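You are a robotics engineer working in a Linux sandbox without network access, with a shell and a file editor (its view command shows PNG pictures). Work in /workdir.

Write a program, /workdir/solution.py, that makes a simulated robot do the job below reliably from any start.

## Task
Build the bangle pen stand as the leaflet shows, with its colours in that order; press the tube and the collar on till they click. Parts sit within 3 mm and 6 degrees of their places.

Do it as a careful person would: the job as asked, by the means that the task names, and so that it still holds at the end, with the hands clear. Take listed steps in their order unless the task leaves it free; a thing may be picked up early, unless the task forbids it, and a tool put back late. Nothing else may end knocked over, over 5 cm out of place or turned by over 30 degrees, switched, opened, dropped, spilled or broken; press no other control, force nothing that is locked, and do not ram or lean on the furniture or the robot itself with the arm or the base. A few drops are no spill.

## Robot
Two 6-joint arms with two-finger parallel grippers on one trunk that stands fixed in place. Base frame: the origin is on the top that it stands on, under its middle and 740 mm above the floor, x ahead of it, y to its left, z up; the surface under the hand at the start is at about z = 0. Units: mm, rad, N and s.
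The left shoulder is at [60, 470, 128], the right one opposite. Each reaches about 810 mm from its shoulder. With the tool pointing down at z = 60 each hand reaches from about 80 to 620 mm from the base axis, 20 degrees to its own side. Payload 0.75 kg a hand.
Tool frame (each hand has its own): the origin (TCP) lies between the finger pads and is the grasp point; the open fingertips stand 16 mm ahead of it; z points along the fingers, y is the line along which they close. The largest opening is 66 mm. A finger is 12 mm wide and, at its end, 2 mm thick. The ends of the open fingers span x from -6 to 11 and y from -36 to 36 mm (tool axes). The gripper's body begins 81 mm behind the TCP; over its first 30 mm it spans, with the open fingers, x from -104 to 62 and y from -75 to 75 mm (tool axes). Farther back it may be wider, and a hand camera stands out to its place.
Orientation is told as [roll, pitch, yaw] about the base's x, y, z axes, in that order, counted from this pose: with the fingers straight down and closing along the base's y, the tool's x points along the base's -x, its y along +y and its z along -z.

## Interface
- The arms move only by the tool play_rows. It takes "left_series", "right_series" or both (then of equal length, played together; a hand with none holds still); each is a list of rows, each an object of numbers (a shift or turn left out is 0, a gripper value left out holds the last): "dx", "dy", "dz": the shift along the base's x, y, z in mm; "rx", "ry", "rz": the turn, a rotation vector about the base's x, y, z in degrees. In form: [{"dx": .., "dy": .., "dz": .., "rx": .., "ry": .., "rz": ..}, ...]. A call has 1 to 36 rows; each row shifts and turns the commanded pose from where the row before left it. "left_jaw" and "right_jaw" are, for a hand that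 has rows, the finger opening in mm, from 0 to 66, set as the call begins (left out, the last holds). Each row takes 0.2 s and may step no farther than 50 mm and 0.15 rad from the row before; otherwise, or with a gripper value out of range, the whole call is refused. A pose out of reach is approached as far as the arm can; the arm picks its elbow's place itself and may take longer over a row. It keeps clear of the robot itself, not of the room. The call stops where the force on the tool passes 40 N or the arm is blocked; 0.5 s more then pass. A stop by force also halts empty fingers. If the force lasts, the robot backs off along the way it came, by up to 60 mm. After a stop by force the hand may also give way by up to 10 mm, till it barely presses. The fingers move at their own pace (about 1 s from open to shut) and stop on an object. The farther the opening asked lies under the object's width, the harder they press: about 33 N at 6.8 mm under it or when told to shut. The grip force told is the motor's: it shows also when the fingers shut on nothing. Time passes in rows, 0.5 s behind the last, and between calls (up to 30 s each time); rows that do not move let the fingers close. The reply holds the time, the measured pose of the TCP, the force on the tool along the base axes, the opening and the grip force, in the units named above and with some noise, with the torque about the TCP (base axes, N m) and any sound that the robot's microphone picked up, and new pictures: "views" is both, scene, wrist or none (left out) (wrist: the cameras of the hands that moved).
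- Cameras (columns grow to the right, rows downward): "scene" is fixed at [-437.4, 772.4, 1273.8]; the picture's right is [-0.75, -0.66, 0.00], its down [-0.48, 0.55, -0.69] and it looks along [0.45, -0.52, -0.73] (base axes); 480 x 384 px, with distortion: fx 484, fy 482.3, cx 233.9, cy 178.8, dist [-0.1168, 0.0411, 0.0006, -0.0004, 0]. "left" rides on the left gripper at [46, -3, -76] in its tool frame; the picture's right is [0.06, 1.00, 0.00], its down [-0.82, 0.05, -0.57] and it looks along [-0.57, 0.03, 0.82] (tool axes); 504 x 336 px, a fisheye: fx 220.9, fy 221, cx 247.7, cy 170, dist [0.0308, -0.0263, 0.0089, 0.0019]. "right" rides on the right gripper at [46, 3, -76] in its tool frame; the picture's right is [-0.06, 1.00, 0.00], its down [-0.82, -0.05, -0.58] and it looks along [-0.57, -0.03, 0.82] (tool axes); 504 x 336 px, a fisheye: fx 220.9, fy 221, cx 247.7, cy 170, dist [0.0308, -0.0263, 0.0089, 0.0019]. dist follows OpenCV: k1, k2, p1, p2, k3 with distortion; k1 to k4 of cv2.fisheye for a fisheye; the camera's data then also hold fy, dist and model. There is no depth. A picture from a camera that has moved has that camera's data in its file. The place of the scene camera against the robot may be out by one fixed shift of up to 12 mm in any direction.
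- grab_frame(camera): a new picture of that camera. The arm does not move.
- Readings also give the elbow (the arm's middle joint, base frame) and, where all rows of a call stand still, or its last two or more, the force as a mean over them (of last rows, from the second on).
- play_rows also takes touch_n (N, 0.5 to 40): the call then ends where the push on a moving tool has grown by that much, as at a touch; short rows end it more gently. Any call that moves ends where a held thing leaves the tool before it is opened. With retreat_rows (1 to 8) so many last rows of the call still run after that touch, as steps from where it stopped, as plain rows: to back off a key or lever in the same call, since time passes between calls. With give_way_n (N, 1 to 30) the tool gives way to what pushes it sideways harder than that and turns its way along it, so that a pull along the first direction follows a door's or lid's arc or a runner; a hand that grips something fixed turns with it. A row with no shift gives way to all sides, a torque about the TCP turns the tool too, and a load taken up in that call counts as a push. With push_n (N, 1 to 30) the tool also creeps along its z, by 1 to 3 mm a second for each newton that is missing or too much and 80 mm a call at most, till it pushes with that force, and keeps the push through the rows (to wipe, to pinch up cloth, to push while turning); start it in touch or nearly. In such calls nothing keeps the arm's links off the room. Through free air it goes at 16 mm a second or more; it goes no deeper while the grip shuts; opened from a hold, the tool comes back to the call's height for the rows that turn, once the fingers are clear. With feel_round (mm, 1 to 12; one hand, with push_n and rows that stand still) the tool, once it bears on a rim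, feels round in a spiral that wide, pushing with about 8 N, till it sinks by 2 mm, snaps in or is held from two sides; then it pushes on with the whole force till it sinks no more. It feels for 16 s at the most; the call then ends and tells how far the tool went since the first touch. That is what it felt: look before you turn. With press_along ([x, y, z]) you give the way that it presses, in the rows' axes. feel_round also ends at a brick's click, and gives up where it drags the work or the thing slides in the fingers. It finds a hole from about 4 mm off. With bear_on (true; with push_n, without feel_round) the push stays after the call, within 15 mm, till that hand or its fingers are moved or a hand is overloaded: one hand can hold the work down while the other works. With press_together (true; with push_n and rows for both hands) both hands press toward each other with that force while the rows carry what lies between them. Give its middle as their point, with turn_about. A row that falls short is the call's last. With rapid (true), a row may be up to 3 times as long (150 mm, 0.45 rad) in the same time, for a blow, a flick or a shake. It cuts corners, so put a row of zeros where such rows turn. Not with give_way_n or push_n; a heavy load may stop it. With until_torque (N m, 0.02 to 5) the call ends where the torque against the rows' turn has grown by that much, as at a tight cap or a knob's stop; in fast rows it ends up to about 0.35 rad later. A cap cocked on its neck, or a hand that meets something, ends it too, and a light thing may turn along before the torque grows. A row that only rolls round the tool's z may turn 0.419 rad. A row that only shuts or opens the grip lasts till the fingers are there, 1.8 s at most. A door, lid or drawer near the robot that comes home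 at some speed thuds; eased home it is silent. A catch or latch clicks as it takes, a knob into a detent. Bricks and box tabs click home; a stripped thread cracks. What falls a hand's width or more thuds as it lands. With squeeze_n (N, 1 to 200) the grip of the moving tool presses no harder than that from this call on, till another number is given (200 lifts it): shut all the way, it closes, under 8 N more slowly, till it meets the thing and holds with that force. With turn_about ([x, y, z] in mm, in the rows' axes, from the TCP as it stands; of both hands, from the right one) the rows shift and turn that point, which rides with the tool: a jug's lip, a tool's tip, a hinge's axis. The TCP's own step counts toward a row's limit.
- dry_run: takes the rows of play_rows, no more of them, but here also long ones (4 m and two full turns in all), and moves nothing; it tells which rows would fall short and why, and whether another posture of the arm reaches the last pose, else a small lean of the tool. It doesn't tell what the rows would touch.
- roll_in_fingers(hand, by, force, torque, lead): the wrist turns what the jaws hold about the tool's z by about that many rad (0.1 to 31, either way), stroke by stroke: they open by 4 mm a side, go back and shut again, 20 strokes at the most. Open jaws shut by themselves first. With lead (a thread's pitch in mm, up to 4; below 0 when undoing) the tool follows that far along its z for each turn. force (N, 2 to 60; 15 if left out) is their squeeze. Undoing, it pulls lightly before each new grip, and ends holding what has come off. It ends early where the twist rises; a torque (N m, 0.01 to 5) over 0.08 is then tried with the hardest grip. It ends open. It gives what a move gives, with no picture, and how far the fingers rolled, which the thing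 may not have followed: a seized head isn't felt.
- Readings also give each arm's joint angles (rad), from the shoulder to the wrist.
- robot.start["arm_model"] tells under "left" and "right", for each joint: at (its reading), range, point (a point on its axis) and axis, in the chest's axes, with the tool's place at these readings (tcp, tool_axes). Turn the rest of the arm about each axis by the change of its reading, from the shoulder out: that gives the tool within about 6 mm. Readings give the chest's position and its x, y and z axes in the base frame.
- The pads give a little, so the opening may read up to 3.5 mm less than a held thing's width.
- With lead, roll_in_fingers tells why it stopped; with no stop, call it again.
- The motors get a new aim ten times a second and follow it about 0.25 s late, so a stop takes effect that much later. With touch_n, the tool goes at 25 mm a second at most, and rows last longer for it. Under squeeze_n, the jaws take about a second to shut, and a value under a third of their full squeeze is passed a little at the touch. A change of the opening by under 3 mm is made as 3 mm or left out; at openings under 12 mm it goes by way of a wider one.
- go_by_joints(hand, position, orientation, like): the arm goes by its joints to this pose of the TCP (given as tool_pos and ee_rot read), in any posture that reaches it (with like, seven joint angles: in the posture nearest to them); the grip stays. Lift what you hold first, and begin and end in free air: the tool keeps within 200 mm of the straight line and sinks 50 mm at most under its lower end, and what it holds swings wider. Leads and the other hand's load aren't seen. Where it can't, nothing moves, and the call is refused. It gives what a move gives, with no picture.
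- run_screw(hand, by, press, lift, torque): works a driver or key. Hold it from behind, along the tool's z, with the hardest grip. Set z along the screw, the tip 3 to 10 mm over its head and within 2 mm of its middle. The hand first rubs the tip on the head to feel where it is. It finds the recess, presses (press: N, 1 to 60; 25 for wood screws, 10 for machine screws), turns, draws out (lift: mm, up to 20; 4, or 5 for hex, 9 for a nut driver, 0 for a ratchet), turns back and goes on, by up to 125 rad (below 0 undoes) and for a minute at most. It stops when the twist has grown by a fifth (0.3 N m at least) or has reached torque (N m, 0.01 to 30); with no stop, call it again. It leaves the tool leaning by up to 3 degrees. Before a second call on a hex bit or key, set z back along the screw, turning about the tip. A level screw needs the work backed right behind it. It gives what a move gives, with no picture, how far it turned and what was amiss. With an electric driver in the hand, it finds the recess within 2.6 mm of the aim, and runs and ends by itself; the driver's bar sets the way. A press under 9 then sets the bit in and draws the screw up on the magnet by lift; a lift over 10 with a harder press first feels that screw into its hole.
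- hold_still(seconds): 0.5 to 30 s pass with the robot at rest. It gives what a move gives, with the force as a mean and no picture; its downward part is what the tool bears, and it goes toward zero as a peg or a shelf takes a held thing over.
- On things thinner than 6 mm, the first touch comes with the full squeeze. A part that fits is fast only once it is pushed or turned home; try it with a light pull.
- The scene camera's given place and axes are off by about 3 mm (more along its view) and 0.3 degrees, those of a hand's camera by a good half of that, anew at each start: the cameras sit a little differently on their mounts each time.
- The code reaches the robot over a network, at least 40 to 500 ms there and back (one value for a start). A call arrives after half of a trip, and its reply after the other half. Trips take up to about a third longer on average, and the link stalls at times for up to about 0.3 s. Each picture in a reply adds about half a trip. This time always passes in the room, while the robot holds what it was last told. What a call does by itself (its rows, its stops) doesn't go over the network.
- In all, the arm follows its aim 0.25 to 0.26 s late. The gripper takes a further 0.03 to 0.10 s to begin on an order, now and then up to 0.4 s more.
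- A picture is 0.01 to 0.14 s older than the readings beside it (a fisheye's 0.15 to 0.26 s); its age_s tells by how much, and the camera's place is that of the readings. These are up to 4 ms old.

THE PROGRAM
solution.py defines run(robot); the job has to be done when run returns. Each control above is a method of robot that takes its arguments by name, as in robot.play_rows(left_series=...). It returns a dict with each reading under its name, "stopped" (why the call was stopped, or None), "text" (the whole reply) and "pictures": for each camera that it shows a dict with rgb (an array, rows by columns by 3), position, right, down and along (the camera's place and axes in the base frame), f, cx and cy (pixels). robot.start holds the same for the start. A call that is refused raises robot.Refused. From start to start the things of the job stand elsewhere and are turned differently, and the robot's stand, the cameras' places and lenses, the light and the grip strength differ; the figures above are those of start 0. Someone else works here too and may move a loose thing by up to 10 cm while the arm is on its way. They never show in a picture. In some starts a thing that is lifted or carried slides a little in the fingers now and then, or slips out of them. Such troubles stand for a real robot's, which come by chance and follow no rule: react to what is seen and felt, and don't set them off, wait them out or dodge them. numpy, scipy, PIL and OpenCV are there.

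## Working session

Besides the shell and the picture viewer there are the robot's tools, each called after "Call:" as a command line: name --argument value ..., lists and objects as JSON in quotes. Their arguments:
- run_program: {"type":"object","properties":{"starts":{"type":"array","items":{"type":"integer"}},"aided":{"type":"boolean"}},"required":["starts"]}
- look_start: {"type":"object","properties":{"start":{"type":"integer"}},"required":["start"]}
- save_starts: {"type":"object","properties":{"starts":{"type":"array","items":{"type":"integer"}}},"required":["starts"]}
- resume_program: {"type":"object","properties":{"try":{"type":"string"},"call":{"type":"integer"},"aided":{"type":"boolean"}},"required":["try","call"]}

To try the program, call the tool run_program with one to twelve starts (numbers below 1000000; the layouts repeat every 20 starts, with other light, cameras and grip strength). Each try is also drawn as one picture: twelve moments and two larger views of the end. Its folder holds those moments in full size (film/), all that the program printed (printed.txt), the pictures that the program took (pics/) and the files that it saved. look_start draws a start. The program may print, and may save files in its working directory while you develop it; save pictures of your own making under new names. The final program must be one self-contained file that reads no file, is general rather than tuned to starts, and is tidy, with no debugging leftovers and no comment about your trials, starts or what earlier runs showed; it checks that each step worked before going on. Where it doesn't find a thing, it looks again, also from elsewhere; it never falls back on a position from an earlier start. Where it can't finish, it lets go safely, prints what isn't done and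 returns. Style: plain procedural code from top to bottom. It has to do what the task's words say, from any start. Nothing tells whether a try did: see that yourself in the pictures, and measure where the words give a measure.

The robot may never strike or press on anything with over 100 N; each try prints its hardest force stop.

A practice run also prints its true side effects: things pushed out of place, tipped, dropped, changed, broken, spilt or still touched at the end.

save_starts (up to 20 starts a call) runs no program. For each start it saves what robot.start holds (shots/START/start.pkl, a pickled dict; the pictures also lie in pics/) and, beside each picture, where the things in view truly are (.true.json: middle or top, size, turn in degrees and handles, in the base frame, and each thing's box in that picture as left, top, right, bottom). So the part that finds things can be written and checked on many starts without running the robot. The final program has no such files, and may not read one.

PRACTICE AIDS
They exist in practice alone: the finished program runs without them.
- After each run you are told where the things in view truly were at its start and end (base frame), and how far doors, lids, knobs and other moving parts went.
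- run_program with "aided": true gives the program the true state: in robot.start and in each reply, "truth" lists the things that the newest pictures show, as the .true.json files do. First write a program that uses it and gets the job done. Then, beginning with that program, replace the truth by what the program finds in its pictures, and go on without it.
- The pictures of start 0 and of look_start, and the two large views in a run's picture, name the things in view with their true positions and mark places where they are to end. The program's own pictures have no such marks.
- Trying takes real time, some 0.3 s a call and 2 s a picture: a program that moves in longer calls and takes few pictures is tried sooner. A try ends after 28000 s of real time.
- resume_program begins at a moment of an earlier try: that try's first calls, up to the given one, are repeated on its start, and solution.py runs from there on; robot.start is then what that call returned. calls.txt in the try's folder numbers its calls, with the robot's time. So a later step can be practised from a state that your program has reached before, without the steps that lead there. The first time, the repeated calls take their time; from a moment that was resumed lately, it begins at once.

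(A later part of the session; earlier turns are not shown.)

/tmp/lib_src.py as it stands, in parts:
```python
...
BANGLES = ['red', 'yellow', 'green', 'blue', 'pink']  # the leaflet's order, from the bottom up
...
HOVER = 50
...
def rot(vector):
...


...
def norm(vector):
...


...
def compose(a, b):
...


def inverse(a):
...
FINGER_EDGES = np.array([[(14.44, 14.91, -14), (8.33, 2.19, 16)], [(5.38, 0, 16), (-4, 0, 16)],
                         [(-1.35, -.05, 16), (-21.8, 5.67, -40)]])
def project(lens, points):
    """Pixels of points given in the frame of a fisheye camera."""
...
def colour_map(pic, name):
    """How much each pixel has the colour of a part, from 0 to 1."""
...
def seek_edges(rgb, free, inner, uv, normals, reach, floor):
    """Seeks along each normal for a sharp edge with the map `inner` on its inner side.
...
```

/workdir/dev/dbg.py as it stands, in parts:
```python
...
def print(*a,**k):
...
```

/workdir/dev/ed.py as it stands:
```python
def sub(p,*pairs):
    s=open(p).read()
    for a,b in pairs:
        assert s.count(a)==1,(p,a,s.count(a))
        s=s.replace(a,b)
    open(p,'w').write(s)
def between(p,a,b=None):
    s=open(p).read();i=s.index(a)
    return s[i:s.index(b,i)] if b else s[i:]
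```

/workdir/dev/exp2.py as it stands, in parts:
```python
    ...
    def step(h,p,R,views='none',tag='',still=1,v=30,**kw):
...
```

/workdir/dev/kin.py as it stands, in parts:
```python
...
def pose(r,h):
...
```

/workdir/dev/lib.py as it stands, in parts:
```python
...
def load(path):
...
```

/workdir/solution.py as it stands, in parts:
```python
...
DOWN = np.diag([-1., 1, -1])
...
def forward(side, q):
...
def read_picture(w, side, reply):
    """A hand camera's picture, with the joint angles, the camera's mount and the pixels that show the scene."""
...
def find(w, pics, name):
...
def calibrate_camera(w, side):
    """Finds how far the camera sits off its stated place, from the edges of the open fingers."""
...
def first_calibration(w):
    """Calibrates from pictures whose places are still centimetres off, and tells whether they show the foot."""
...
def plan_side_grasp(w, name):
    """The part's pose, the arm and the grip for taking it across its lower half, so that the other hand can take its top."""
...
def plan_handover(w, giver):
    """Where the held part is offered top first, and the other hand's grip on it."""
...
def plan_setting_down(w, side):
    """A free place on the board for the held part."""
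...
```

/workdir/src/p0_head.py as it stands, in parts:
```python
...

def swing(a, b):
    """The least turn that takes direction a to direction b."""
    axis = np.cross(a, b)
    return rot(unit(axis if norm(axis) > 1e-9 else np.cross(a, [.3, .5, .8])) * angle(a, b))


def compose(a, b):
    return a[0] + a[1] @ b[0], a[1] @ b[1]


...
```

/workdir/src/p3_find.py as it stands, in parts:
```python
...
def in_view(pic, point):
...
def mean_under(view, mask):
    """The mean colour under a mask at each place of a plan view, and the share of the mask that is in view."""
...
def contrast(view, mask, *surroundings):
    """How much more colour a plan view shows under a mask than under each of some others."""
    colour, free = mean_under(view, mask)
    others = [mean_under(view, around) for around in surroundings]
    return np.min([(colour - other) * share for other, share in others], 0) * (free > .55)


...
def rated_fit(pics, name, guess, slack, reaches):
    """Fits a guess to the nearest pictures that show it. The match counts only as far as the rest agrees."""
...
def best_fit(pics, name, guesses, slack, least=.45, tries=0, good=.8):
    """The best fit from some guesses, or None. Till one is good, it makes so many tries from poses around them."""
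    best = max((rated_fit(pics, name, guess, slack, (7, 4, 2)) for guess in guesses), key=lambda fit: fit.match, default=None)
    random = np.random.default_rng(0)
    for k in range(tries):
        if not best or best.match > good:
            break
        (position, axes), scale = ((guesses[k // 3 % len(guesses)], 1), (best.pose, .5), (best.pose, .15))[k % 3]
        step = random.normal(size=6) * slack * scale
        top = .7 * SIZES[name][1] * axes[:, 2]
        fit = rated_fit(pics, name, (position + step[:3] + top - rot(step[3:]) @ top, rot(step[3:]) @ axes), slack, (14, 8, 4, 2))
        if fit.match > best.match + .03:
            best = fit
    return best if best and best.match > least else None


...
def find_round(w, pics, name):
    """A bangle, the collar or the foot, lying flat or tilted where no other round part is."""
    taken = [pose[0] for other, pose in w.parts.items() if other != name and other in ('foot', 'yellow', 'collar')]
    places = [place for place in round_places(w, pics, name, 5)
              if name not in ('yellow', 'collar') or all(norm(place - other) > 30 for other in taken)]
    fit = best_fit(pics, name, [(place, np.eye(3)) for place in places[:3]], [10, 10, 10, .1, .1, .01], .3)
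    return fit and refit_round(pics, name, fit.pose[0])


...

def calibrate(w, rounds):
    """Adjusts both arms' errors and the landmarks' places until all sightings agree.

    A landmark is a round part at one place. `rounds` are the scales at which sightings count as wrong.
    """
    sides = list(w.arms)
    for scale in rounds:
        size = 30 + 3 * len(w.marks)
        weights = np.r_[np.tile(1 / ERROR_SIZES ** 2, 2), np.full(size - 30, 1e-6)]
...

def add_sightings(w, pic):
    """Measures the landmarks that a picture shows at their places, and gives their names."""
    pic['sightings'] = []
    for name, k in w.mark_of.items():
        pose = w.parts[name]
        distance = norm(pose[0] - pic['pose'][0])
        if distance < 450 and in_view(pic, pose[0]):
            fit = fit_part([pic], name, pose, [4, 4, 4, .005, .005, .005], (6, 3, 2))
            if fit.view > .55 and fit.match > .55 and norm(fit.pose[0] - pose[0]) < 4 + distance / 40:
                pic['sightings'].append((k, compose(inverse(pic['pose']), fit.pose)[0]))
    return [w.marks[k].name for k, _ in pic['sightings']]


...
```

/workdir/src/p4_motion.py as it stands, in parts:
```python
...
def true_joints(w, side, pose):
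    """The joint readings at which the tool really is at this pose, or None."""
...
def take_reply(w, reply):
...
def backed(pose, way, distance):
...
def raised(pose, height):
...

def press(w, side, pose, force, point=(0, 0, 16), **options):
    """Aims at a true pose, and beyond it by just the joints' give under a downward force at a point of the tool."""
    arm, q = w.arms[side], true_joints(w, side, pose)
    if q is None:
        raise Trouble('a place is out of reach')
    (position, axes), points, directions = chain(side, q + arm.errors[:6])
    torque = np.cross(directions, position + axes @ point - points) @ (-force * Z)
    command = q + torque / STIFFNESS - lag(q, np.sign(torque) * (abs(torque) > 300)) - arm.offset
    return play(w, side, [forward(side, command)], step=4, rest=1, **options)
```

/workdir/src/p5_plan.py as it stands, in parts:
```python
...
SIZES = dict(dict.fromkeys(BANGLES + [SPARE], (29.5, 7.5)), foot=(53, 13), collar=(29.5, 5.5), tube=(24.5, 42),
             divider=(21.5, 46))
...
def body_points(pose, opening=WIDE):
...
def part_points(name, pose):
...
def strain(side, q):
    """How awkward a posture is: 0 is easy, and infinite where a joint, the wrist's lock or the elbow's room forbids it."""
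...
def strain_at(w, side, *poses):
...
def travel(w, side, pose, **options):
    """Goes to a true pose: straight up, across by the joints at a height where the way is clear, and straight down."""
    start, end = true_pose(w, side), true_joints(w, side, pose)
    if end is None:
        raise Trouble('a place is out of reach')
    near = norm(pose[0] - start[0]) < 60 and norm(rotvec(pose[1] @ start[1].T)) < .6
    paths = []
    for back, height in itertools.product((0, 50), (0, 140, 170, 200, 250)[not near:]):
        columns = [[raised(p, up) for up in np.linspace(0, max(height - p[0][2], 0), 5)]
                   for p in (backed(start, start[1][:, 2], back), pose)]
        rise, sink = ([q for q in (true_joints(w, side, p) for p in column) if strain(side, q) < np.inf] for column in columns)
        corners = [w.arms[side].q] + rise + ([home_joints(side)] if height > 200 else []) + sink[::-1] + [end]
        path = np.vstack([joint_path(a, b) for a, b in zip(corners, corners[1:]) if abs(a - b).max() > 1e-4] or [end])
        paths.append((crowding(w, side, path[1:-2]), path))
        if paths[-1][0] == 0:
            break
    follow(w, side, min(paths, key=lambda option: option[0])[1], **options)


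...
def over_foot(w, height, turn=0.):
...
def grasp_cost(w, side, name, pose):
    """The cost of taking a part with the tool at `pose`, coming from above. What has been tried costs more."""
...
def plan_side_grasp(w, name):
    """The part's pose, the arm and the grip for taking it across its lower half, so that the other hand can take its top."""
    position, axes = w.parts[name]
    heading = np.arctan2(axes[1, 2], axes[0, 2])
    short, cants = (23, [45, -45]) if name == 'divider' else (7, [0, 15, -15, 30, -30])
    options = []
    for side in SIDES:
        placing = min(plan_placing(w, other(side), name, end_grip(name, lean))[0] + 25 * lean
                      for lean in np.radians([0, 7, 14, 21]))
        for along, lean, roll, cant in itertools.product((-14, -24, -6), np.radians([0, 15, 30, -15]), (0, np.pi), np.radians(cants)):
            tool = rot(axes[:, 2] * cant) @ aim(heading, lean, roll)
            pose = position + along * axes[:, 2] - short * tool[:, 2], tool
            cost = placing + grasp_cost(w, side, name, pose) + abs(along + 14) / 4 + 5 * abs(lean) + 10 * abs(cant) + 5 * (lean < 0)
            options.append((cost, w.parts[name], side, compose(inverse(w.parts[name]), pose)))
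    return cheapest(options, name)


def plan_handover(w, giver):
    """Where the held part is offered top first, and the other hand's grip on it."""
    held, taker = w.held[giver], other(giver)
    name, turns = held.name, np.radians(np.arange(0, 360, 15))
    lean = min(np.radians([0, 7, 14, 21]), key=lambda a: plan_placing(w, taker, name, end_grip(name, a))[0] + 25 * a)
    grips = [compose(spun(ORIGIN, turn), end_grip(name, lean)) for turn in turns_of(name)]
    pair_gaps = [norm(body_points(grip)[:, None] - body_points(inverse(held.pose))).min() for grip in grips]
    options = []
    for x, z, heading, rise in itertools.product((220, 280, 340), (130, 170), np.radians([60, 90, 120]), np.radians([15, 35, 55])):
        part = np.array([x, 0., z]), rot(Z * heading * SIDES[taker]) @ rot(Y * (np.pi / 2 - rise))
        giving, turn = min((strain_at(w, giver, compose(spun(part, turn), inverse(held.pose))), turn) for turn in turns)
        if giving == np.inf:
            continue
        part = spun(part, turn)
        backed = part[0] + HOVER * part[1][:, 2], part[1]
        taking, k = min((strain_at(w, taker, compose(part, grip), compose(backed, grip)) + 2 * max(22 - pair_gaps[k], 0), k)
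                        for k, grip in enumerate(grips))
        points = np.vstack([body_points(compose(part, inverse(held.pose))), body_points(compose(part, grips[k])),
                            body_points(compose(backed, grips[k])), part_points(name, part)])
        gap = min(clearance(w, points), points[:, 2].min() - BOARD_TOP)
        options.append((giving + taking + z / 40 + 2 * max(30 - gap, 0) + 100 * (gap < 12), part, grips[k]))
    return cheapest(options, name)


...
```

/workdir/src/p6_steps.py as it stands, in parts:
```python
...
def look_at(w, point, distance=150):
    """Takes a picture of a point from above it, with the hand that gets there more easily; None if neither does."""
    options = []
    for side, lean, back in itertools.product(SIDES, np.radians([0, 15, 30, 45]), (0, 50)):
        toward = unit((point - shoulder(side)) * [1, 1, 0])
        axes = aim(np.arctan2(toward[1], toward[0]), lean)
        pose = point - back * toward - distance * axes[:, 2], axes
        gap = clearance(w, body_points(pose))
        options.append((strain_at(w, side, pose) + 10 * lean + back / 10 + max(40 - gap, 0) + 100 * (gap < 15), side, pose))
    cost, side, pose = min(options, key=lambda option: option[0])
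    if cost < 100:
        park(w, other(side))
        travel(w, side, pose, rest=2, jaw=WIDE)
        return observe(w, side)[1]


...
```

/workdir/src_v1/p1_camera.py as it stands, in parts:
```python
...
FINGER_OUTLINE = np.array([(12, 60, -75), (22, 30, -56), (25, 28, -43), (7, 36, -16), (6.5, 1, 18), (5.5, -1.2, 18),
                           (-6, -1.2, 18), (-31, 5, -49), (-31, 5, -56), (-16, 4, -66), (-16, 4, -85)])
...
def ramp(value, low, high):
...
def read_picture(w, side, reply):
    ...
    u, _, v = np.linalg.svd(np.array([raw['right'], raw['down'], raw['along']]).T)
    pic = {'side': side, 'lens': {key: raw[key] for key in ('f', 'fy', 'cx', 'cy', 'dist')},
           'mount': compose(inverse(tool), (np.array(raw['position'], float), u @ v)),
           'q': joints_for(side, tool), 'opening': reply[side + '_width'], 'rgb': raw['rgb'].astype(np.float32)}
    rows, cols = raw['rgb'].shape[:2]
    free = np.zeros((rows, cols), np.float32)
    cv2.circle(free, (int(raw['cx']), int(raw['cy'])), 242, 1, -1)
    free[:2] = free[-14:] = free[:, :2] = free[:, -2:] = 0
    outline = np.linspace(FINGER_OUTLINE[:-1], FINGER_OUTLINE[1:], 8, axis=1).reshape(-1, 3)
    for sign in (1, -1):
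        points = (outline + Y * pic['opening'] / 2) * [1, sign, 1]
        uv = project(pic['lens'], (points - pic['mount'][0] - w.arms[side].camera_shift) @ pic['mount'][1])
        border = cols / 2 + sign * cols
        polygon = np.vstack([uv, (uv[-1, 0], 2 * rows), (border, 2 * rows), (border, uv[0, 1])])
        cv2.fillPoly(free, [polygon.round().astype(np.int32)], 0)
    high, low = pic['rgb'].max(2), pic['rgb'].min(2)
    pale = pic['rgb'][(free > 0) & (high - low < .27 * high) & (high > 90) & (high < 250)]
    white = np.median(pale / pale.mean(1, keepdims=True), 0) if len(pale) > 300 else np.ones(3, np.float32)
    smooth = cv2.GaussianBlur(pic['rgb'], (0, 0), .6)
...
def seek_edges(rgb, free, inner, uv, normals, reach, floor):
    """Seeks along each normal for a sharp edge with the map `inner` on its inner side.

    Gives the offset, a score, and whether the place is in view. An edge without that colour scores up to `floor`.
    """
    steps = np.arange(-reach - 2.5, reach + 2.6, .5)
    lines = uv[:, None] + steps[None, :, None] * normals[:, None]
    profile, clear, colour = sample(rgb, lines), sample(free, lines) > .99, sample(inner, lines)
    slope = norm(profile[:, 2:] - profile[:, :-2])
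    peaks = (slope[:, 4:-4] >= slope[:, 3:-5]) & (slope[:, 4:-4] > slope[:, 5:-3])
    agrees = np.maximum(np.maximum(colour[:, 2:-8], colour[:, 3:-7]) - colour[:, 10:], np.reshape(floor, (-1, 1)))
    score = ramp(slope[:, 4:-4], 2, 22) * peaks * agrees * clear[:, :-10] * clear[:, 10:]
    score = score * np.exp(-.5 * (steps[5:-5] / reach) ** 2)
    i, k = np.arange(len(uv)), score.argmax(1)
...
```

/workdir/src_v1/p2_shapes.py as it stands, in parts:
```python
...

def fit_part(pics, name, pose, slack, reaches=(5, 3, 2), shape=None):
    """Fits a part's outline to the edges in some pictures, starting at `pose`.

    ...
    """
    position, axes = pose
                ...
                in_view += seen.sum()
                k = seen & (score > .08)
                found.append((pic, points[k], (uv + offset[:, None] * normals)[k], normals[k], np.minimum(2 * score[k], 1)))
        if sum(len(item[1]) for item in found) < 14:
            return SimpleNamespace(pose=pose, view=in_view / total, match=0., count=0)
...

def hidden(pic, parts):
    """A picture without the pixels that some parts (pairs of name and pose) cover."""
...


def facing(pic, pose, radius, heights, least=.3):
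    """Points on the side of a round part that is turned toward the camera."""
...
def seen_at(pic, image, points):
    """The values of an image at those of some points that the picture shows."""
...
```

```bash
cd /workdir; rm -rf src_v2; cp -r src src_v2; awk 'length > 120 {print FILENAME":"FNR": "$0}' src/*.py; python3 -m pyflakes --version 2>&1 | head -1; grep -v "^   \[" runs/032_start157/log.txt | sed -n '/checkpoint divider/,$p' | cut -c1-200 | head -50
```

```text
src/p2_shapes.py:110:                 offset, score, seen = seek_edges(pic['rgb'], pic['free'], colour_map(pic, name), uv, normals, reach, floors)
src/p2_shapes.py:113:                 found.append((pic, points[k], (uv + offset[:, None] * normals)[k], normals[k], np.minimum(2 * score[k], 1)))
src/p3_find.py:64:         pics = sorted((pic for pic in pics if in_view(pic, guess[0])), key=lambda pic: norm(pic['pose'][0] - guess[0]))[:4]
src/p3_find.py:74:     best = max((rated_fit(pics, name, guess, slack, (7, 4, 2)) for guess in guesses), key=lambda fit: fit.match, default=None)
src/p3_find.py:82:         fit = rated_fit(pics, name, (position + step[:3] + top - rot(step[3:]) @ top, rot(step[3:]) @ axes), slack, (14, 8, 4, 2))
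src/p3_find.py:96:     score = contrast(view, (radius > inner) & (radius < outer), (radius < hole) * 4. + (radius > beyond) * (radius < beyond + 8))
src/p3_find.py:222:     points = np.linspace(FINGER_EDGES[:, 0], FINGER_EDGES[:, 1], 20, axis=1)[:, 3:-2].reshape(-1, 3) + Y * pic['opening'] / 2
src/p3_find.py:230:         slope = np.array([((project(pic['lens'], local - row / 100) - uv) * normals).sum(1) * 100 for row in pic['mount'][1]]).T
src/p4_motion.py:44:     w.clicked |= any(line.startswith('heard') and ('snap' in line or 'click' in line) for line in reply['text'].splitlines())
src/p4_motion.py:83:         options.update({side + '_series': rows[first:first + 36], 'views': views if first + 36 >= len(rows) else 'none'})
src/p4_motion.py:145:     """Closes in on a pose along a way, in short moves that correct the drift. Gives how far short of it the tool stays."""
src/p5_plan.py:8: LYING = dict(dict.fromkeys(BANGLES + ['collar'], 29.5), tube=24.5, divider=15.5)  # height of the axis of a part on its side
src/p5_plan.py:72:     """How awkward a posture is: 0 is easy, and infinite where a joint, the wrist's lock or the elbow's room forbids it."""
src/p5_plan.py:115:         rise, sink = ([q for q in (true_joints(w, side, p) for p in column) if strain(side, q) < np.inf] for column in columns)
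src/p5_plan.py:136:     """The tool's pose in a part's frame, over its top: across a round part, or on the faces of one vane of the divider."""
src/p5_plan.py:183:     """The part's pose, the arm and the grip for taking it by its top. Of a bangle on its edge, either face may be the top."""
src/p5_plan.py:207:     """The part's pose, the arm and the grip for taking it across its lower half, so that the other hand can take its top."""
src/p5_plan.py:215:         for along, lean, roll, cant in itertools.product((-14, -24, -6), np.radians([0, 15, 30, -15]), (0, np.pi), np.radians(cants)):
src/p5_plan.py:218:             cost = placing + grasp_cost(w, side, name, pose) + abs(along + 14) / 4 + 5 * abs(lean) + 10 * abs(cant) + 5 * (lean < 0)
src/p5_plan.py:231:     for x, z, heading, rise in itertools.product((220, 280, 340), (130, 170), np.radians([60, 90, 120]), np.radians([15, 35, 55])):
src/p5_plan.py:238:         taking, k = min((strain_at(w, taker, compose(part, grip), compose(backed, grip)) + 2 * max(22 - pair_gaps[k], 0), k)
src/p5_plan.py:256:             options.append((grasp_cost(w, side, held.name, compose(part, inverse(held.pose))) + max(50 - gap, 0) / 15, part))
src/p6_steps.py:6: SURVEY = [(320, 250, 220, 10, 20, 20), (330, 290, 190, -50, 0, -30), (210, 300, 220, 25, -22, 0), (170, 230, 200, -35, -12, 0),
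src/p6_steps.py:17:     """Looks over the board with both hands, calibrates them and finds the parts. Failing that, it looks from higher up."""
src/p6_steps.py:80:         options.append((strain_at(w, side, pose) + 10 * lean + back / 10 + max(40 - gap, 0) + 100 * (gap < 15), side, pose))
src/p6_steps.py:90:     places = [over_foot(w, 30)[0] + [x, y, 0] for x in (-190, -80, 30, 140) for y in (-360, -240, -120, 0, 120, 240, 360)]
src/p6_steps.py:105:     best = gripped and best_fit([view], held.name, [held.pose], slack, .45, 120, .8 if held.name in ('tube', 'divider') else .6)
src/p8_run.py:19:         colours = [seen_at(pic, colour_map(pic, name), facing(pic, seat, 28, heights, .2)) for heights in ((1, 4, 7), (17, 20))]
python3.13: No module named pyflakes
== checkpoint divider call 289 t 563.5
  reach left divider lean 7
  [293] refit divider ('[475.7 115.7  59.1] ax[-0.2  0.1 57.3]', array([-1.7, -0.9,  0.4]), 0.84, 0.99) ([478.0, 115.0, 58.0], 0, -91.0, [12.0, 104.0])
  [293] refit divider ('[475.7 115.7  59.1] ax[-0.2  0.1 57.3]', array([-1.7, -0.9,  0.4]), 0.84, 0.99) ([478.0, 115.0, 58.0], 0, -91.0, [12.0, 104.0])
  [295] refit divider ('[475.8 115.7  59. ] ax[-0.2  0.1 57.3]', array([-1.7, -1. ,  0.3]), 0.9, 0.99) ([478.0, 115.0, 58.0], 0, -91.0, [12.0, 104.0])
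  [295] refit divider ('[475.8 115.7  59. ] ax[-0.2  0.1 57.3]', array([-1.7, -1. ,  0.3]), 0.9, 0.99) ([478.0, 115.0, 58.0], 0, -91.0, [12.0, 104.0])
   closed [300] tcp [461.5 115.1 104.1] lag [ -1.3   2.3 -10.2] F [2.7, -2.5, 5.4] w 0.0 12.5
   XX INJECT divider lift [461.9, 110.7, 140.4] ([514.0, 118.0, 46.0], 48, -83.0, [-3.0, 95.0])
   XX measure_held the divider is not in the hand
divider: the divider is not in the hand
   XX measure_held the divider is not in the hand
divider: the divider is not in the hand
   axis [-0.   0.3]
  [310] inplace divider False [-0.   0.3 84. ] [0. 0. 0.] m0.00 v0.96 ([514.0, 118.0, 46.0], 48, -83.0, [-3.0, 95.0]) ([303.0, -10.0, 25.0], 0, -90.0, [12.0, 38.0])
NOT IN PLACE divider 310
   axis [-0.2  0.1]
  [313] inplace divider False [-0.2  0.1 84. ] [0. 0. 0.] m0.00 v0.96 ([514.0, 118.0, 46.0], 48, -83.0, [-3.0, 95.0]) ([303.0, -10.0, 25.0], 0, -90.0, [12.0, 38.0])
NOT IN PLACE divider 313
  SEARCH divider [475.8 112.1 117.6]
  SEARCH found 315 [518.8 117.   39.7] ax[54.6  2.9 17. ] ([514.0, 118.0, 46.0], 48, -83.0, [-3.0, 95.0])
  reach left divider lean 88
  [318] refit divider None ([514.0, 118.0, 46.0], 48, -83.0, [-3.0, 95.0])
  [318] refit divider None ([514.0, 118.0, 46.0], 48, -83.0, [-3.0, 95.0])
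  SEARCH divider [518.8 117.   39.7]
  SEARCH found 341 [538.8 173.3  17.1] ax[47.6 31.4  5.9] ([514.0, 118.0, 46.0], 48, -83.0, [-3.0, 95.0])
  reach left divider lean 84
  [345] refit divider None ([514.0, 118.0, 46.0], 48, -83.0, [-3.0, 95.0])
  [345] refit divider None ([514.0, 118.0, 46.0], 48, -83.0, [-3.0, 95.0])
  SEARCH divider [538.8 173.3  17.1]
  SEARCH found 351 [518.  116.3  38.6] ax[55.4  1.4 14.6] ([514.0, 118.0, 46.0], 48, -83.0, [-3.0, 95.0])
  reach left divider lean 90
  [355] refit divider None ([514.0, 118.0, 46.0], 48, -83.0, [-3.0, 95.0])
  [355] refit divider None ([514.0, 118.0, 46.0], 48, -83.0, [-3.0, 95.0])
  SEARCH divider [518.  116.3  38.6]
  SEARCH found 360 [517.2 116.7  39.8] ax[54.9  2.1 16.2] ([514.0, 118.0, 46.0], 48, -83.0, [-3.0, 95.0])
  reach right divider lean 104
  [364] refit divider None ([514.0, 118.0, 46.0], 48, -83.0, [-3.0, 95.0])
  [364] refit divider None ([514.0, 118.0, 46.0], 48, -83.0, [-3.0, 95.0])
  SEARCH divider [517.2 116.7  39.8]
  SEARCH found 388 [540.8 175.9  16.9] ax[47.3 32.1  2.9] ([514.0, 118.0, 46.0], 48, -83.0, [-3.0, 95.0])
  reach left divider lean 87
  [392] refit divider None ([514.0, 118.0, 46.0], 48, -83.0, [-3.0, 95.0])
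  [392] refit divider None ([514.0, 118.0, 46.0], 48, -83.0, [-3.0, 95.0])
  SEARCH divider [540.8 175.9  16.9]
  SEARCH found 415 [539.9 177.   16. ] ax[47.1 32.7  0.5] ([514.0, 118.0, 46.0], 48, -83.0, [-3.0, 95.0])
  reach left divider lean 89
  [419] refit divider None ([514.0, 118.0, 46.0], 48, -83.0, [-3.0, 95.0])
  [419] refit divider None ([514.0, 118.0, 46.0], 48, -83.0, [-3.0, 95.0])
  SEARCH divider [539.9 177.   16. ]
  SEARCH found 437 [530.7  88.9  16.3] ax[-54.8  16.5  -1.6] ([514.0, 118.0, 46.0], 48, -83.0, [-3.0, 95.0])
```

```bash
cd /workdir; for r in runs/0{1,2}[0-9]_*; do [ -f $r/log.txt ] || continue; n=$(grep -c "INJECT" $r/log.txt); t=$(grep -ci "thud" $r/log.txt); h=$(grep -c "XX measure_held" $r/log.txt); m=$(grep -c "MOVED" $r/log.txt); echo "$r inj=$n thud=$t nothand=$h moved=$m $(grep END $r/log.txt | cut -c1-40)"; done | tail -75; ls runs/029_start* | head -40
```

```text
runs/019_start101 inj=0 thud=0 nothand=0 moved=0 END calls 26 t 116.1 built 1
runs/019_start102 inj=0 thud=0 nothand=0 moved=0 END calls 26 t 112.8 built 1
runs/019_start103 inj=0 thud=0 nothand=0 moved=0 END calls 25 t 113.8 built 1
runs/019_start104 inj=0 thud=0 nothand=0 moved=0 END calls 26 t 111.8 built 1
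runs/019_start105 inj=0 thud=0 nothand=0 moved=0 END calls 25 t 108.0 built 1
runs/019_start106 inj=0 thud=0 nothand=0 moved=0 END calls 72 t 192.0 built 2
runs/020_start106 inj=0 thud=0 nothand=2 moved=0 END calls 319 t 788.9 built 2
runs/021_start101 inj=0 thud=0 nothand=0 moved=1 END calls 237 t 580.1 built 1
runs/021_start102 inj=0 thud=0 nothand=0 moved=0 END calls 475 t 1053.0 built 7
runs/021_start103 inj=0 thud=0 nothand=0 moved=0 END calls 558 t 1473.9 built 4
runs/021_start106 inj=0 thud=0 nothand=0 moved=0 END calls 328 t 675.1 built 7
runs/022_start113 inj=0 thud=0 nothand=0 moved=0 END calls 325 t 612.7 built 9
runs/023_start114 inj=0 thud=0 nothand=0 moved=0 
runs/023_start115 inj=0 thud=0 nothand=0 moved=0 
runs/023_start116 inj=0 thud=0 nothand=0 moved=1 END calls 334 t 798.4 built 9
runs/023_start117 inj=0 thud=0 nothand=0 moved=0 
runs/023_start118 inj=0 thud=0 nothand=0 moved=0 END calls 311 t 654.9 built 9
runs/023_start119 inj=0 thud=0 nothand=0 moved=0 
runs/023_start120 inj=0 thud=0 nothand=0 moved=2 END calls 329 t 771.4 built 9
runs/023_start121 inj=0 thud=0 nothand=0 moved=2 END calls 384 t 951.7 built 9
runs/024_start134 inj=0 thud=0 nothand=0 moved=0 END calls 317 t 754.6 built 9 MB 300 cpu
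runs/024_start135 inj=0 thud=0 nothand=0 moved=1 END calls 302 t 758.6 built 6 MB 301 cpu
runs/024_start137 inj=0 thud=0 nothand=0 moved=0 END calls 330 t 732.6 built 9 MB 301 cpu
runs/024_start139 inj=0 thud=0 nothand=0 moved=0 END calls 336 t 663.3 built 9 MB 299 cpu
runs/026_start135 inj=0 thud=0 nothand=0 moved=0 END calls 366 t 789.1 built 9
runs/027_start122 inj=0 thud=0 nothand=0 moved=0 END calls 347 t 650.0 built 9 MB 300 cpu
runs/027_start123 inj=0 thud=0 nothand=0 moved=0 END calls 340 t 599.6 built 9 MB 301 cpu
runs/027_start124 inj=0 thud=0 nothand=1 moved=0 END calls 364 t 697.9 built 9 MB 301 cpu
runs/027_start125 inj=0 thud=0 nothand=0 moved=1 END calls 338 t 646.1 built 9 MB 300 cpu
runs/027_start126 inj=0 thud=0 nothand=0 moved=0 END calls 336 t 634.6 built 9 MB 300 cpu
runs/027_start127 inj=0 thud=0 nothand=0 moved=0 END calls 342 t 708.0 built 9 MB 301 cpu
runs/028_start127 inj=0 thud=0 nothand=0 moved=0 END calls 354 t 717.3 built 9 MB 301 cpu
runs/028_start128 inj=0 thud=0 nothand=0 moved=0 END calls 350 t 665.7 built 9 MB 301 cpu
runs/028_start129 inj=0 thud=0 nothand=0 moved=0 END calls 346 t 650.2 built 9 MB 300 cpu
runs/028_start130 inj=0 thud=0 nothand=0 moved=0 END calls 362 t 681.5 built 9 MB 301 cpu
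runs/028_start131 inj=0 thud=0 nothand=0 moved=0 END calls 344 t 683.5 built 9 MB 300 cpu
runs/028_start132 inj=0 thud=0 nothand=0 moved=0 END calls 344 t 647.6 built 9 MB 300 cpu
runs/029_start140 inj=0 thud=0 nothand=0 moved=1 END calls 364 t 693.3 built 9 MB 300 cpu
runs/029_start141 inj=0 thud=0 nothand=0 moved=2 END calls 371 t 693.0 built 9 MB 302 cpu
runs/029_start142 inj=0 thud=0 nothand=0 moved=0 END calls 353 t 673.2 built 9 MB 301 cpu
runs/029_start143 inj=0 thud=0 nothand=0 moved=0 END calls 338 t 674.5 built 9 MB 301 cpu
runs/029_start144 inj=0 thud=0 nothand=0 moved=0 END calls 353 t 787.0 built 9 MB 300 cpu
runs/029_start155 inj=0 thud=0 nothand=0 moved=0 END calls 344 t 618.4 built 9 MB 301 cpu
runs/029_start140:
calls.txt
ck_blue.pkl
ck_collar.pkl
ck_divider.pkl
ck_green.pkl
ck_pink.pkl
ck_press_collar.pkl
ck_press_tube.pkl
ck_put_blue.pkl
ck_put_collar.pkl
ck_put_divider.pkl
ck_put_green.pkl
ck_put_pink.pkl
ck_put_red.pkl
ck_put_tube.pkl
ck_put_yellow.pkl
ck_red.pkl
ck_tube.pkl
ck_yellow.pkl
film
film.png
log.pkl
log.txt
pics
printed.txt
solution.py
v020_see_tube.jpg
v022_see_tube.jpg
v029_held_tube.jpg
v031_held_tube.jpg
v044_held_tube.jpg
v047_held_tube.jpg
v051_held_tube.jpg
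v061_held_tube.jpg
v070_check_tube.jpg
v087_see_red.jpg
v089_see_red.jpg
v096_held_red.jpg
v098_held_red.jpg
```

```bash
cd /workdir; cat > /tmp/tidy.py <<'EOF'
import sys; sys.path.insert(0,'dev')
from ed import sub
sub('src/p2_shapes.py',
("""                offset, score, seen = seek_edges(pic['rgb'], pic['free'], colour_map(pic, name), uv, normals, reach, floors)
""","""                colour = colour_map(pic, name)
                offset, score, seen = seek_edges(pic['rgb'], pic['free'], colour, uv, normals, reach, floors)
"""),
("""                k = seen & (score > .08)
                found.append((pic, points[k], (uv + offset[:, None] * normals)[k], normals[k], np.minimum(2 * score[k], 1)))
""","""                edges, k = uv + offset[:, None] * normals, seen & (score > .08)
                found.append((pic, points[k], edges[k], normals[k], np.minimum(2 * score[k], 1)))
"""))
sub('src/p3_find.py',
("""        pics = sorted((pic for pic in pics if in_view(pic, guess[0])), key=lambda pic: norm(pic['pose'][0] - guess[0]))[:4]
""","""        showing = [pic for pic in pics if in_view(pic, guess[0])]
        pics = sorted(showing, key=lambda pic: norm(pic['pose'][0] - guess[0]))[:4]
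"""),
("""    best = max((rated_fit(pics, name, guess, slack, (7, 4, 2)) for guess in guesses), key=lambda fit: fit.match, default=None)
""","""    fits = [rated_fit(pics, name, guess, slack, (7, 4, 2)) for guess in guesses]
    best = max(fits, key=lambda fit: fit.match, default=None)
"""),
("""        top = .7 * SIZES[name][1] * axes[:, 2]
        fit = rated_fit(pics, name, (position + step[:3] + top - rot(step[3:]) @ top, rot(step[3:]) @ axes), slack, (14, 8, 4, 2))
""","""        top, turn = .7 * SIZES[name][1] * axes[:, 2], rot(step[3:])
        fit = rated_fit(pics, name, (position + step[:3] + top - turn @ top, turn @ axes), slack, (14, 8, 4, 2))
"""),
("""    score = contrast(view, (radius > inner) & (radius < outer), (radius < hole) * 4. + (radius > beyond) * (radius < beyond + 8))
""","""    around = (radius < hole) * 4. + (radius > beyond) * (radius < beyond + 8)
    score = contrast(view, (radius > inner) & (radius < outer), around)
"""),
("""    points = np.linspace(FINGER_EDGES[:, 0], FINGER_EDGES[:, 1], 20, axis=1)[:, 3:-2].reshape(-1, 3) + Y * pic['opening'] / 2
""","""    edges = FINGER_EDGES + Y * pic['opening'] / 2
    points = np.linspace(edges[:, 0], edges[:, 1], 20, axis=1)[:, 3:-2].reshape(-1, 3)
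"""),
("""        slope = np.array([((project(pic['lens'], local - row / 100) - uv) * normals).sum(1) * 100 for row in pic['mount'][1]]).T
""","""        moved = project(pic['lens'], local - pic['mount'][1][:, None] / 100)
        slope = ((moved - uv) * normals).sum(2).T * 100
"""))
sub('src/p4_motion.py',
("""    w.clicked |= any(line.startswith('heard') and ('snap' in line or 'click' in line) for line in reply['text'].splitlines())
""","""    sounds = [line for line in reply['text'].splitlines() if line.startswith('heard')]
    w.clicked |= any('snap' in sound or 'click' in sound for sound in sounds)
"""),
("""        options.update({side + '_series': rows[first:first + 36], 'views': views if first + 36 >= len(rows) else 'none'})
        take_reply(w, w.robot.play_rows(**options))
""","""        options[side + '_series'] = rows[first:first + 36]
        take_reply(w, w.robot.play_rows(views=views if first + 36 >= len(rows) else 'none', **options))
"""),
('''"""Closes in on a pose along a way, in short moves that correct the drift. Gives how far short of it the tool stays."""''',
 '''"""Closes in on a pose along a way, in short moves that correct the drift. Gives how far short the tool stays."""'''))
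sub('src/p5_plan.py',
("""LYING = dict(dict.fromkeys(BANGLES + ['collar'], 29.5), tube=24.5, divider=15.5)  # height of the axis of a part on its side
""","""# Height of the axis of a part on its side.
LYING = dict(dict.fromkeys(BANGLES + ['collar'], 29.5), tube=24.5, divider=15.5)
"""),
('''"""How awkward a posture is: 0 is easy, and infinite where a joint, the wrist's lock or the elbow's room forbids it."""''',
 '''"""How awkward a posture is: 0 is easy; infinite where a joint, the wrist's lock or the elbow's room bars it."""'''),
("""        columns = [[raised(p, up) for up in np.linspace(0, max(height - p[0][2], 0), 5)]
                   for p in (backed(start, start[1][:, 2], back), pose)]
        rise, sink = ([q for q in (true_joints(w, side, p) for p in column) if strain(side, q) < np.inf] for column in columns)
""","""        columns = [[true_joints(w, side, raised(p, up)) for up in np.linspace(0, max(height - p[0][2], 0), 5)]
                   for p in (backed(start, start[1][:, 2], back), pose)]
        rise, sink = ([q for q in column if strain(side, q) < np.inf] for column in columns)
"""),
('''"""The tool's pose in a part's frame, over its top: across a round part, or on the faces of one vane of the divider."""''',
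 '''"""The tool's pose in a part's frame, over its top: across a round part, or on one vane of the divider."""'''),
('''"""The part's pose, the arm and the grip for taking it by its top. Of a bangle on its edge, either face may be the top."""''',
 '''"""The part's pose, the arm and the grip for taking it by its top: either face, for a bangle on its edge."""'''),
('''"""The part's pose, the arm and the grip for taking it across its lower half, so that the other hand can take its top."""''',
 '''"""The part's pose, the arm and the grip for taking it by its lower half, leaving its top to the other hand."""'''),
("""    short, cants = (23, [45, -45]) if name == 'divider' else (7, [0, 15, -15, 30, -30])
    options = []
""","""    short, cants = (23, [45, -45]) if name == 'divider' else (7, [0, 15, -15, 30, -30])
    choices = list(itertools.product((-14, -24, -6), np.radians([0, 15, 30, -15]), (0, np.pi), np.radians(cants)))
    options = []
"""),
("""        for along, lean, roll, cant in itertools.product((-14, -24, -6), np.radians([0, 15, 30, -15]), (0, np.pi), np.radians(cants)):
""","""        for along, lean, roll, cant in choices:
"""),
("""            cost = placing + grasp_cost(w, side, name, pose) + abs(along + 14) / 4 + 5 * abs(lean) + 10 * abs(cant) + 5 * (lean < 0)
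""","""            cost = placing + grasp_cost(w, side, name, pose)
            cost += abs(along + 14) / 4 + 5 * abs(lean) + 10 * abs(cant) + 5 * (lean < 0)
"""),
("""    options = []
    for x, z, heading, rise in itertools.product((220, 280, 340), (130, 170), np.radians([60, 90, 120]), np.radians([15, 35, 55])):
""","""    headings, rises = np.radians([60, 90, 120]), np.radians([15, 35, 55])
    options = []
    for x, z, heading, rise in itertools.product((220, 280, 340), (130, 170), headings, rises):
"""),
("""        backed = part[0] + HOVER * part[1][:, 2], part[1]
        taking, k = min((strain_at(w, taker, compose(part, grip), compose(backed, grip)) + 2 * max(22 - pair_gaps[k], 0), k)
                        for k, grip in enumerate(grips))
        points = np.vstack([body_points(compose(part, inverse(held.pose))), body_points(compose(part, grips[k])),
                            body_points(compose(backed, grips[k])), part_points(name, part)])
""","""        approaches = [(compose(part, grip), compose(backed(part, part[1][:, 2], -HOVER), grip)) for grip in grips]
        taking, k = min((strain_at(w, taker, *poses) + 2 * max(22 - pair_gaps[k], 0), k)
                        for k, poses in enumerate(approaches))
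        hands = [compose(part, inverse(held.pose)), *approaches[k]]
        points = np.vstack([body_points(pose) for pose in hands] + [part_points(name, part)])
"""),
("""            options.append((grasp_cost(w, side, held.name, compose(part, inverse(held.pose))) + max(50 - gap, 0) / 15, part))
""","""            cost = grasp_cost(w, side, held.name, compose(part, inverse(held.pose)))
            options.append((cost + max(50 - gap, 0) / 15, part))
"""))
sub('src/p6_steps.py',
("""SURVEY = [(320, 250, 220, 10, 20, 20), (330, 290, 190, -50, 0, -30), (210, 300, 220, 25, -22, 0), (170, 230, 200, -35, -12, 0),
          (200, 60, 200, -85, -10, 0), (330, 40, 200, -35, 15, 0), (300, 150, 190, -130, -15, 0)]
""","""SURVEY = [(320, 250, 220, 10, 20, 20), (330, 290, 190, -50, 0, -30), (210, 300, 220, 25, -22, 0),
          (170, 230, 200, -35, -12, 0), (200, 60, 200, -85, -10, 0), (330, 40, 200, -35, 15, 0),
          (300, 150, 190, -130, -15, 0)]
"""),
('''"""Looks over the board with both hands, calibrates them and finds the parts. Failing that, it looks from higher up."""''',
 '''"""Looks over the board with both hands, calibrates them and finds the parts; if need be, again from higher up."""'''),
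("""        options.append((strain_at(w, side, pose) + 10 * lean + back / 10 + max(40 - gap, 0) + 100 * (gap < 15), side, pose))
""","""        cost = strain_at(w, side, pose) + 10 * lean + back / 10 + max(40 - gap, 0) + 100 * (gap < 15)
        options.append((cost, side, pose))
"""),
("""    places = [over_foot(w, 30)[0] + [x, y, 0] for x in (-190, -80, 30, 140) for y in (-360, -240, -120, 0, 120, 240, 360)]
""","""    places = [over_foot(w, 30)[0] + [x, y, 0] for x in (-190, -80, 30, 140) for y in range(-360, 361, 120)]
"""),
("""    best = gripped and best_fit([view], held.name, [held.pose], slack, .45, 120, .8 if held.name in ('tube', 'divider') else .6)
""","""    good = .8 if held.name in ('tube', 'divider') else .6
    best = gripped and best_fit([view], held.name, [held.pose], slack, .45, 120, good)
"""))
sub('src/p8_run.py',
("""        colours = [seen_at(pic, colour_map(pic, name), facing(pic, seat, 28, heights, .2)) for heights in ((1, 4, 7), (17, 20))]
""","""        bands = [facing(pic, seat, 28, heights, .2) for heights in ((1, 4, 7), (17, 20))]
        colours = [seen_at(pic, colour_map(pic, name), band) for band in bands]
"""))
EOF
python3 /tmp/tidy.py; awk 'length > 120 {print FILENAME":"FNR": "$0}' src/*.py
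cat src/p*.py > /tmp/new.py; cat src_v2/p*.py > /tmp/old.py
python3 - <<'EOF'
import ast,builtins,re
src=open('/tmp/new.py').read();t=ast.parse(src)
defs=[n.name for n in t.body if isinstance(n,(ast.FunctionDef,ast.ClassDef))]
consts=[x.id for n in t.body if isinstance(n,ast.Assign) for tg in n.targets for x in ast.walk(tg) if isinstance(x,ast.Name) and isinstance(x.ctx,ast.Store)]
for d in defs+consts:
    if len(re.findall(r'\b'+d+r'\b',src))<2: print('unused',d)
# locals that shadow module-level functions
for n in t.body:
    if isinstance(n,ast.FunctionDef):
        loc={x.id for x in ast.walk(n) if isinstance(x,ast.Name) and isinstance(x.ctx,ast.Store)}|{a.arg for a in n.args.args}
        s=loc&set(defs)
        if s: print('shadow',n.name,s)
        used={x.id for x in ast.walk(n) if isinstance(x,ast.Name) and isinstance(x.ctx,ast.Load)}
        u=[v for v in loc-used if v!='_']
        if u: print('unused local',n.name,u)
        lam={a.arg for x in ast.walk(n) if isinstance(x,(ast.Lambda,ast.FunctionDef)) for a in x.args.args}|{x.name for x in ast.walk(n) if isinstance(x,(ast.FunctionDef,ast.ExceptHandler)) and x.name}
        und=used-loc-lam-set(defs)-set(consts)-set(dir(builtins))-{'np','cv2','itertools','SimpleNamespace','Rotation'}
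        if und: print('undefined',n.name,und)
EOF
```

```text
unused swing
unused run
shadow read_picture {'outline'}
shadow seek_edges {'peaks'}
shadow fit_part {'in_view', 'miss'}
shadow contrast {'other'}
undefined contrast {'surroundings'}
shadow find_round {'other'}
shadow calibrate {'miss'}
undefined can_reach {'poses'}
undefined play {'options'}
undefined follow {'options'}
undefined straight {'options'}
undefined set_jaw {'options'}
undefined press {'options'}
undefined strain_at {'poses'}
undefined travel {'options'}
```

```bash
cd /workdir; cat > /tmp/tidy2.py <<'EOF'
import sys; sys.path.insert(0,'dev')
from ed import sub,between
sub('src/p0_head.py',(between('src/p0_head.py','def swing','def compose'),''))
sub('src/p1_camera.py',
("    outline = np.linspace(FINGER_OUTLINE","    finger = np.linspace(FINGER_OUTLINE"),
("points = (outline + Y","points = (finger + Y"),
("    peaks = (slope[:, 4:-4] >=","    sharpest = (slope[:, 4:-4] >="),
("ramp(slope[:, 4:-4], 2, 22) * peaks *","ramp(slope[:, 4:-4], 2, 22) * sharpest *"))
s=between('src/p2_shapes.py','def fit_part','def hidden')
import re
t=re.sub(r'\bin_view\b','shown',s);t=re.sub(r'\bmisses\b','errors',t);t=re.sub(r'\bmiss\b','error',t)
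sub('src/p2_shapes.py',(s,t))
sub('src/p3_find.py',
("""    others = [mean_under(view, around) for around in surroundings]
    return np.min([(colour - other) * share for other, share in others], 0)""","""    beside = [mean_under(view, around) for around in surroundings]
    return np.min([(colour - mean) * share for mean, share in beside], 0)"""),
("""    taken = [pose[0] for other, pose in w.parts.items() if other != name and other in ('foot', 'yellow', 'collar')]
""","""    taken = [pose[0] for alike, pose in w.parts.items() if alike != name and alike in ('foot', 'yellow', 'collar')]
"""),
("all(norm(place - other) > 30 for other in taken)","all(norm(place - spot) > 30 for spot in taken)"))
s=between('src/p3_find.py','def calibrate(w','def add_sightings')
sub('src/p3_find.py',(s,re.sub(r'\bmiss\b','off',s)))
sub('src/p4_motion.py',("def press(w, side, pose, force, point=(0, 0, 16), **options):","def press(w, side, pose, force):"),
('by just the joints\' give under a downward force at a point of the tool."""','by just the joints\' give under a downward force at the fingertips."""'),
("position + axes @ point - points","position + 16 * axes[:, 2] - points"),("step=4, rest=1, **options)","step=4, rest=1)"))
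EOF
python3 /tmp/tidy2.py; awk 'length > 120 {print FILENAME":"FNR": "$0}' src/*.py; grep -n "press(" src/*.py; cat dev/s27.py; cat dev/lib.py | head -40
```

```text
src/p4_motion.py:178:def press(w, side, pose, force):
src/p7_handle.py:167:        if w.clicked or height < -8 or press(w, side, raised(pose, height), force):
from lib import *
import json
# plans on all layouts, from the true poses
for s in range(20):
    T=truth_of([t for f in glob.glob(f'/workdir/shots/{s}/pics/*.true.json') for t in json.load(open(f))['things']])
    w=SimpleNamespace(arms={k:SimpleNamespace(errors=np.zeros(15)) for k in SIDES},tried=[],built=['foot'],held={},parts={})
    for n,t in T.items():
        yaw=np.radians(t['yaw']);w.parts[n]=(np.array(t['centre'],float),lying(yaw+np.pi/2*(1 if s%2 else -1)) if n=='tube' else rot(Z*yaw*(n=='divider')))
    out=[]
    for n in ['tube']+BANGLES+['divider','collar']:
        try:
            P,side,grip=(plan_side_grasp if n=='tube' else plan_top_grasp)(w,n)
            q=true_joints(w,side,raised(compose(P,grip),HOVER))[2]
            if n!='tube':
                turn=plan_placing(w,side,n,grip)[1];q=min(q,true_joints(w,side,compose(over_foot(w,ABOVE[n],turn),grip))[2])
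            out.append('%s%.0f/%.2f'%(side[0],np.degrees(angle(compose(P,grip)[1][:,2],-Z)),q))
        except Trouble as e: out.append('XXXX')
        w.parts[n]=over_foot(w,SEAT[n]);w.built.append(n)
    print(s,*out)
import sys,pickle,glob,time,os
src=''.join(open(f).read() for f in sorted(glob.glob('/workdir/src/p*.py')))
open('/tmp/lib_src.py','w').write(src)
exec(compile(src,'/tmp/lib_src.py','exec'))
from montage import montage
np.set_printoptions(precision=2,suppress=True,linewidth=190)
def truth_of(L):
    T={}
    for t in L:
        for n in list(COLOURS):
            if (n+' silk' in t['name']) or (n in('tube','divider','collar','foot') and n in t['name']): T[n]=t
    return T
def true_pos(t): return np.array([t['centre'][0],t['centre'][1],(sum(t['foot_top_z'])/2+t['centre'][2])/2],float)
def draw(pic,items,scale=2,crop=None):
    im=cv2.resize(np.ascontiguousarray(pic['rgb'][:,:,::-1].astype(np.uint8)),None,fx=scale,fy=scale,interpolation=cv2.INTER_CUBIC)
    for it in items:
        name,pose=it[:2];col=it[2] if len(it)>2 else (0,255,0)
        sh=SHAPES[name] if isinstance(name,str) else name
        P=outline(sh,compose(inverse(pose),pic['pose'])[0])[0]
        for u in pixels(pic,P@pose[1].T+pose[0]): cv2.circle(im,tuple(np.round(((u+.5)*scale-.5)*16).astype(int)),10,col,-1,cv2.LINE_AA,4)
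    if crop is not None:
        u=(pixels(pic,crop[0])*scale).astype(int);r=int(crop[1]*scale)
        im=np.pad(im,((r+400,r+400),(r+400,r+400),(0,0)))[u[1]+400:u[1]+400+2*r,u[0]+400:u[0]+400+2*r]
    return im[::-1,::-1].copy()
def load(path):
    d=pickle.load(open(path,'rb'));w=SimpleNamespace(**d)
    return w
def revive(w,p):
    "rebuild a full picture from a slim one"
    tool=forward(p['side'],p['q']);P,R=compose(tool,p['mount'])
    raw=dict(p['lens'],rgb=p['rgb'],position=P,right=R[:,0],down=R[:,1],along=R[:,2])
    e=Rotation.from_matrix(tool[1]@DOWN.T).as_euler('xyz')
    s=p['side'];pic=read_picture(w,s,{'pictures':{s:raw},s+'_tool_pos':tool[0],s+'_ee_rot':e,s+'_width':p['opening']})
    return pic
def crop(pic,centre,r,scale,pts=(),cols=((0,255,0),(0,0,255),(255,0,0),(0,255,255))):
    u=pixels(pic,centre).round().astype(int)
    im=np.pad(pic['rgb'][:,:,::-1].astype(np.uint8),((200,200),(200,200),(0,0)))[u[1]+200-r:u[1]+200+r,u[0]+200-r:u[0]+200+r]
    im=cv2.resize(np.ascontiguousarray(im),None,fx=scale,fy=scale,interpolation=cv2.INTER_CUBIC)
    for P,c in zip(pts,cols):
        for v in pixels(pic,P): cv2.circle(im,tuple(np.round(((v-u+r+.5)*scale-.5)*16).astype(int)),18,c,-1,cv2.LINE_AA,4)
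```

```bash
cd /workdir; cat src/p*.py > /tmp/new.py; cat > /tmp/eq.py <<'EOF'
import pickle,numpy as np,copy,importlib.util,sys
from types import SimpleNamespace
def mod(p,n):
    s=importlib.util.spec_from_file_location(n,p);m=importlib.util.module_from_spec(s);s.loader.exec_module(m);return m
A,B=mod('/tmp/old.py','a'),mod('/tmp/new.py','b')
d=pickle.load(open('runs/029_start141/log.pkl','rb'))
res=[]
for M in (A,B):
    w=SimpleNamespace(arms={s:SimpleNamespace(errors=np.zeros(15),camera_shift=np.zeros(3),q=None) for s in M.SIDES},tried=[],built=['foot'],held={},parts={},tumbled=set())
    def rev(p):
        tool=M.forward(p['side'],p['q']);P,R=M.compose(tool,p['mount'])
        raw=dict(p['lens'],rgb=p['rgb'],position=P,right=R[:,0],down=R[:,1],along=R[:,2])
        e=M.Rotation.from_matrix(tool[1]@M.DOWN.T).as_euler('xyz');s=p['side']
        return M.read_picture(w,s,{'pictures':{s:raw},s+'_tool_pos':tool[0],s+'_ee_rot':e,s+'_width':p['opening']})
    w.pics=[rev(p) for p in d['pics'][:16]]
    for s in M.SIDES: M.calibrate_camera(w,s)
    w.pics=[rev(p) for p in d['pics'][:16]]
    M.first_calibration(w);M.find(w,w.pics,'tube');M.find(w,w.pics,'divider')
    P,side,grip=M.plan_side_grasp(w,'tube')
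    w.held[side]=SimpleNamespace(name='tube',pose=M.inverse(grip),resting=P[1]);t=w.parts.pop('tube')
    part,g=M.plan_handover(w,side);down=M.plan_setting_down(w,side)
    res.append(np.concatenate([w.arms['left'].errors,w.arms['right'].camera_shift,t[0],grip[0],part[0],g[1].ravel(),down[0]]+[p[0] for p in w.parts.values()]))
print(abs(res[0]-res[1]).max())
EOF
python3 /tmp/eq.py; cat src/p*.py dev/dbg.py > solution.py
```

```text
7.02069513636161e-11
```

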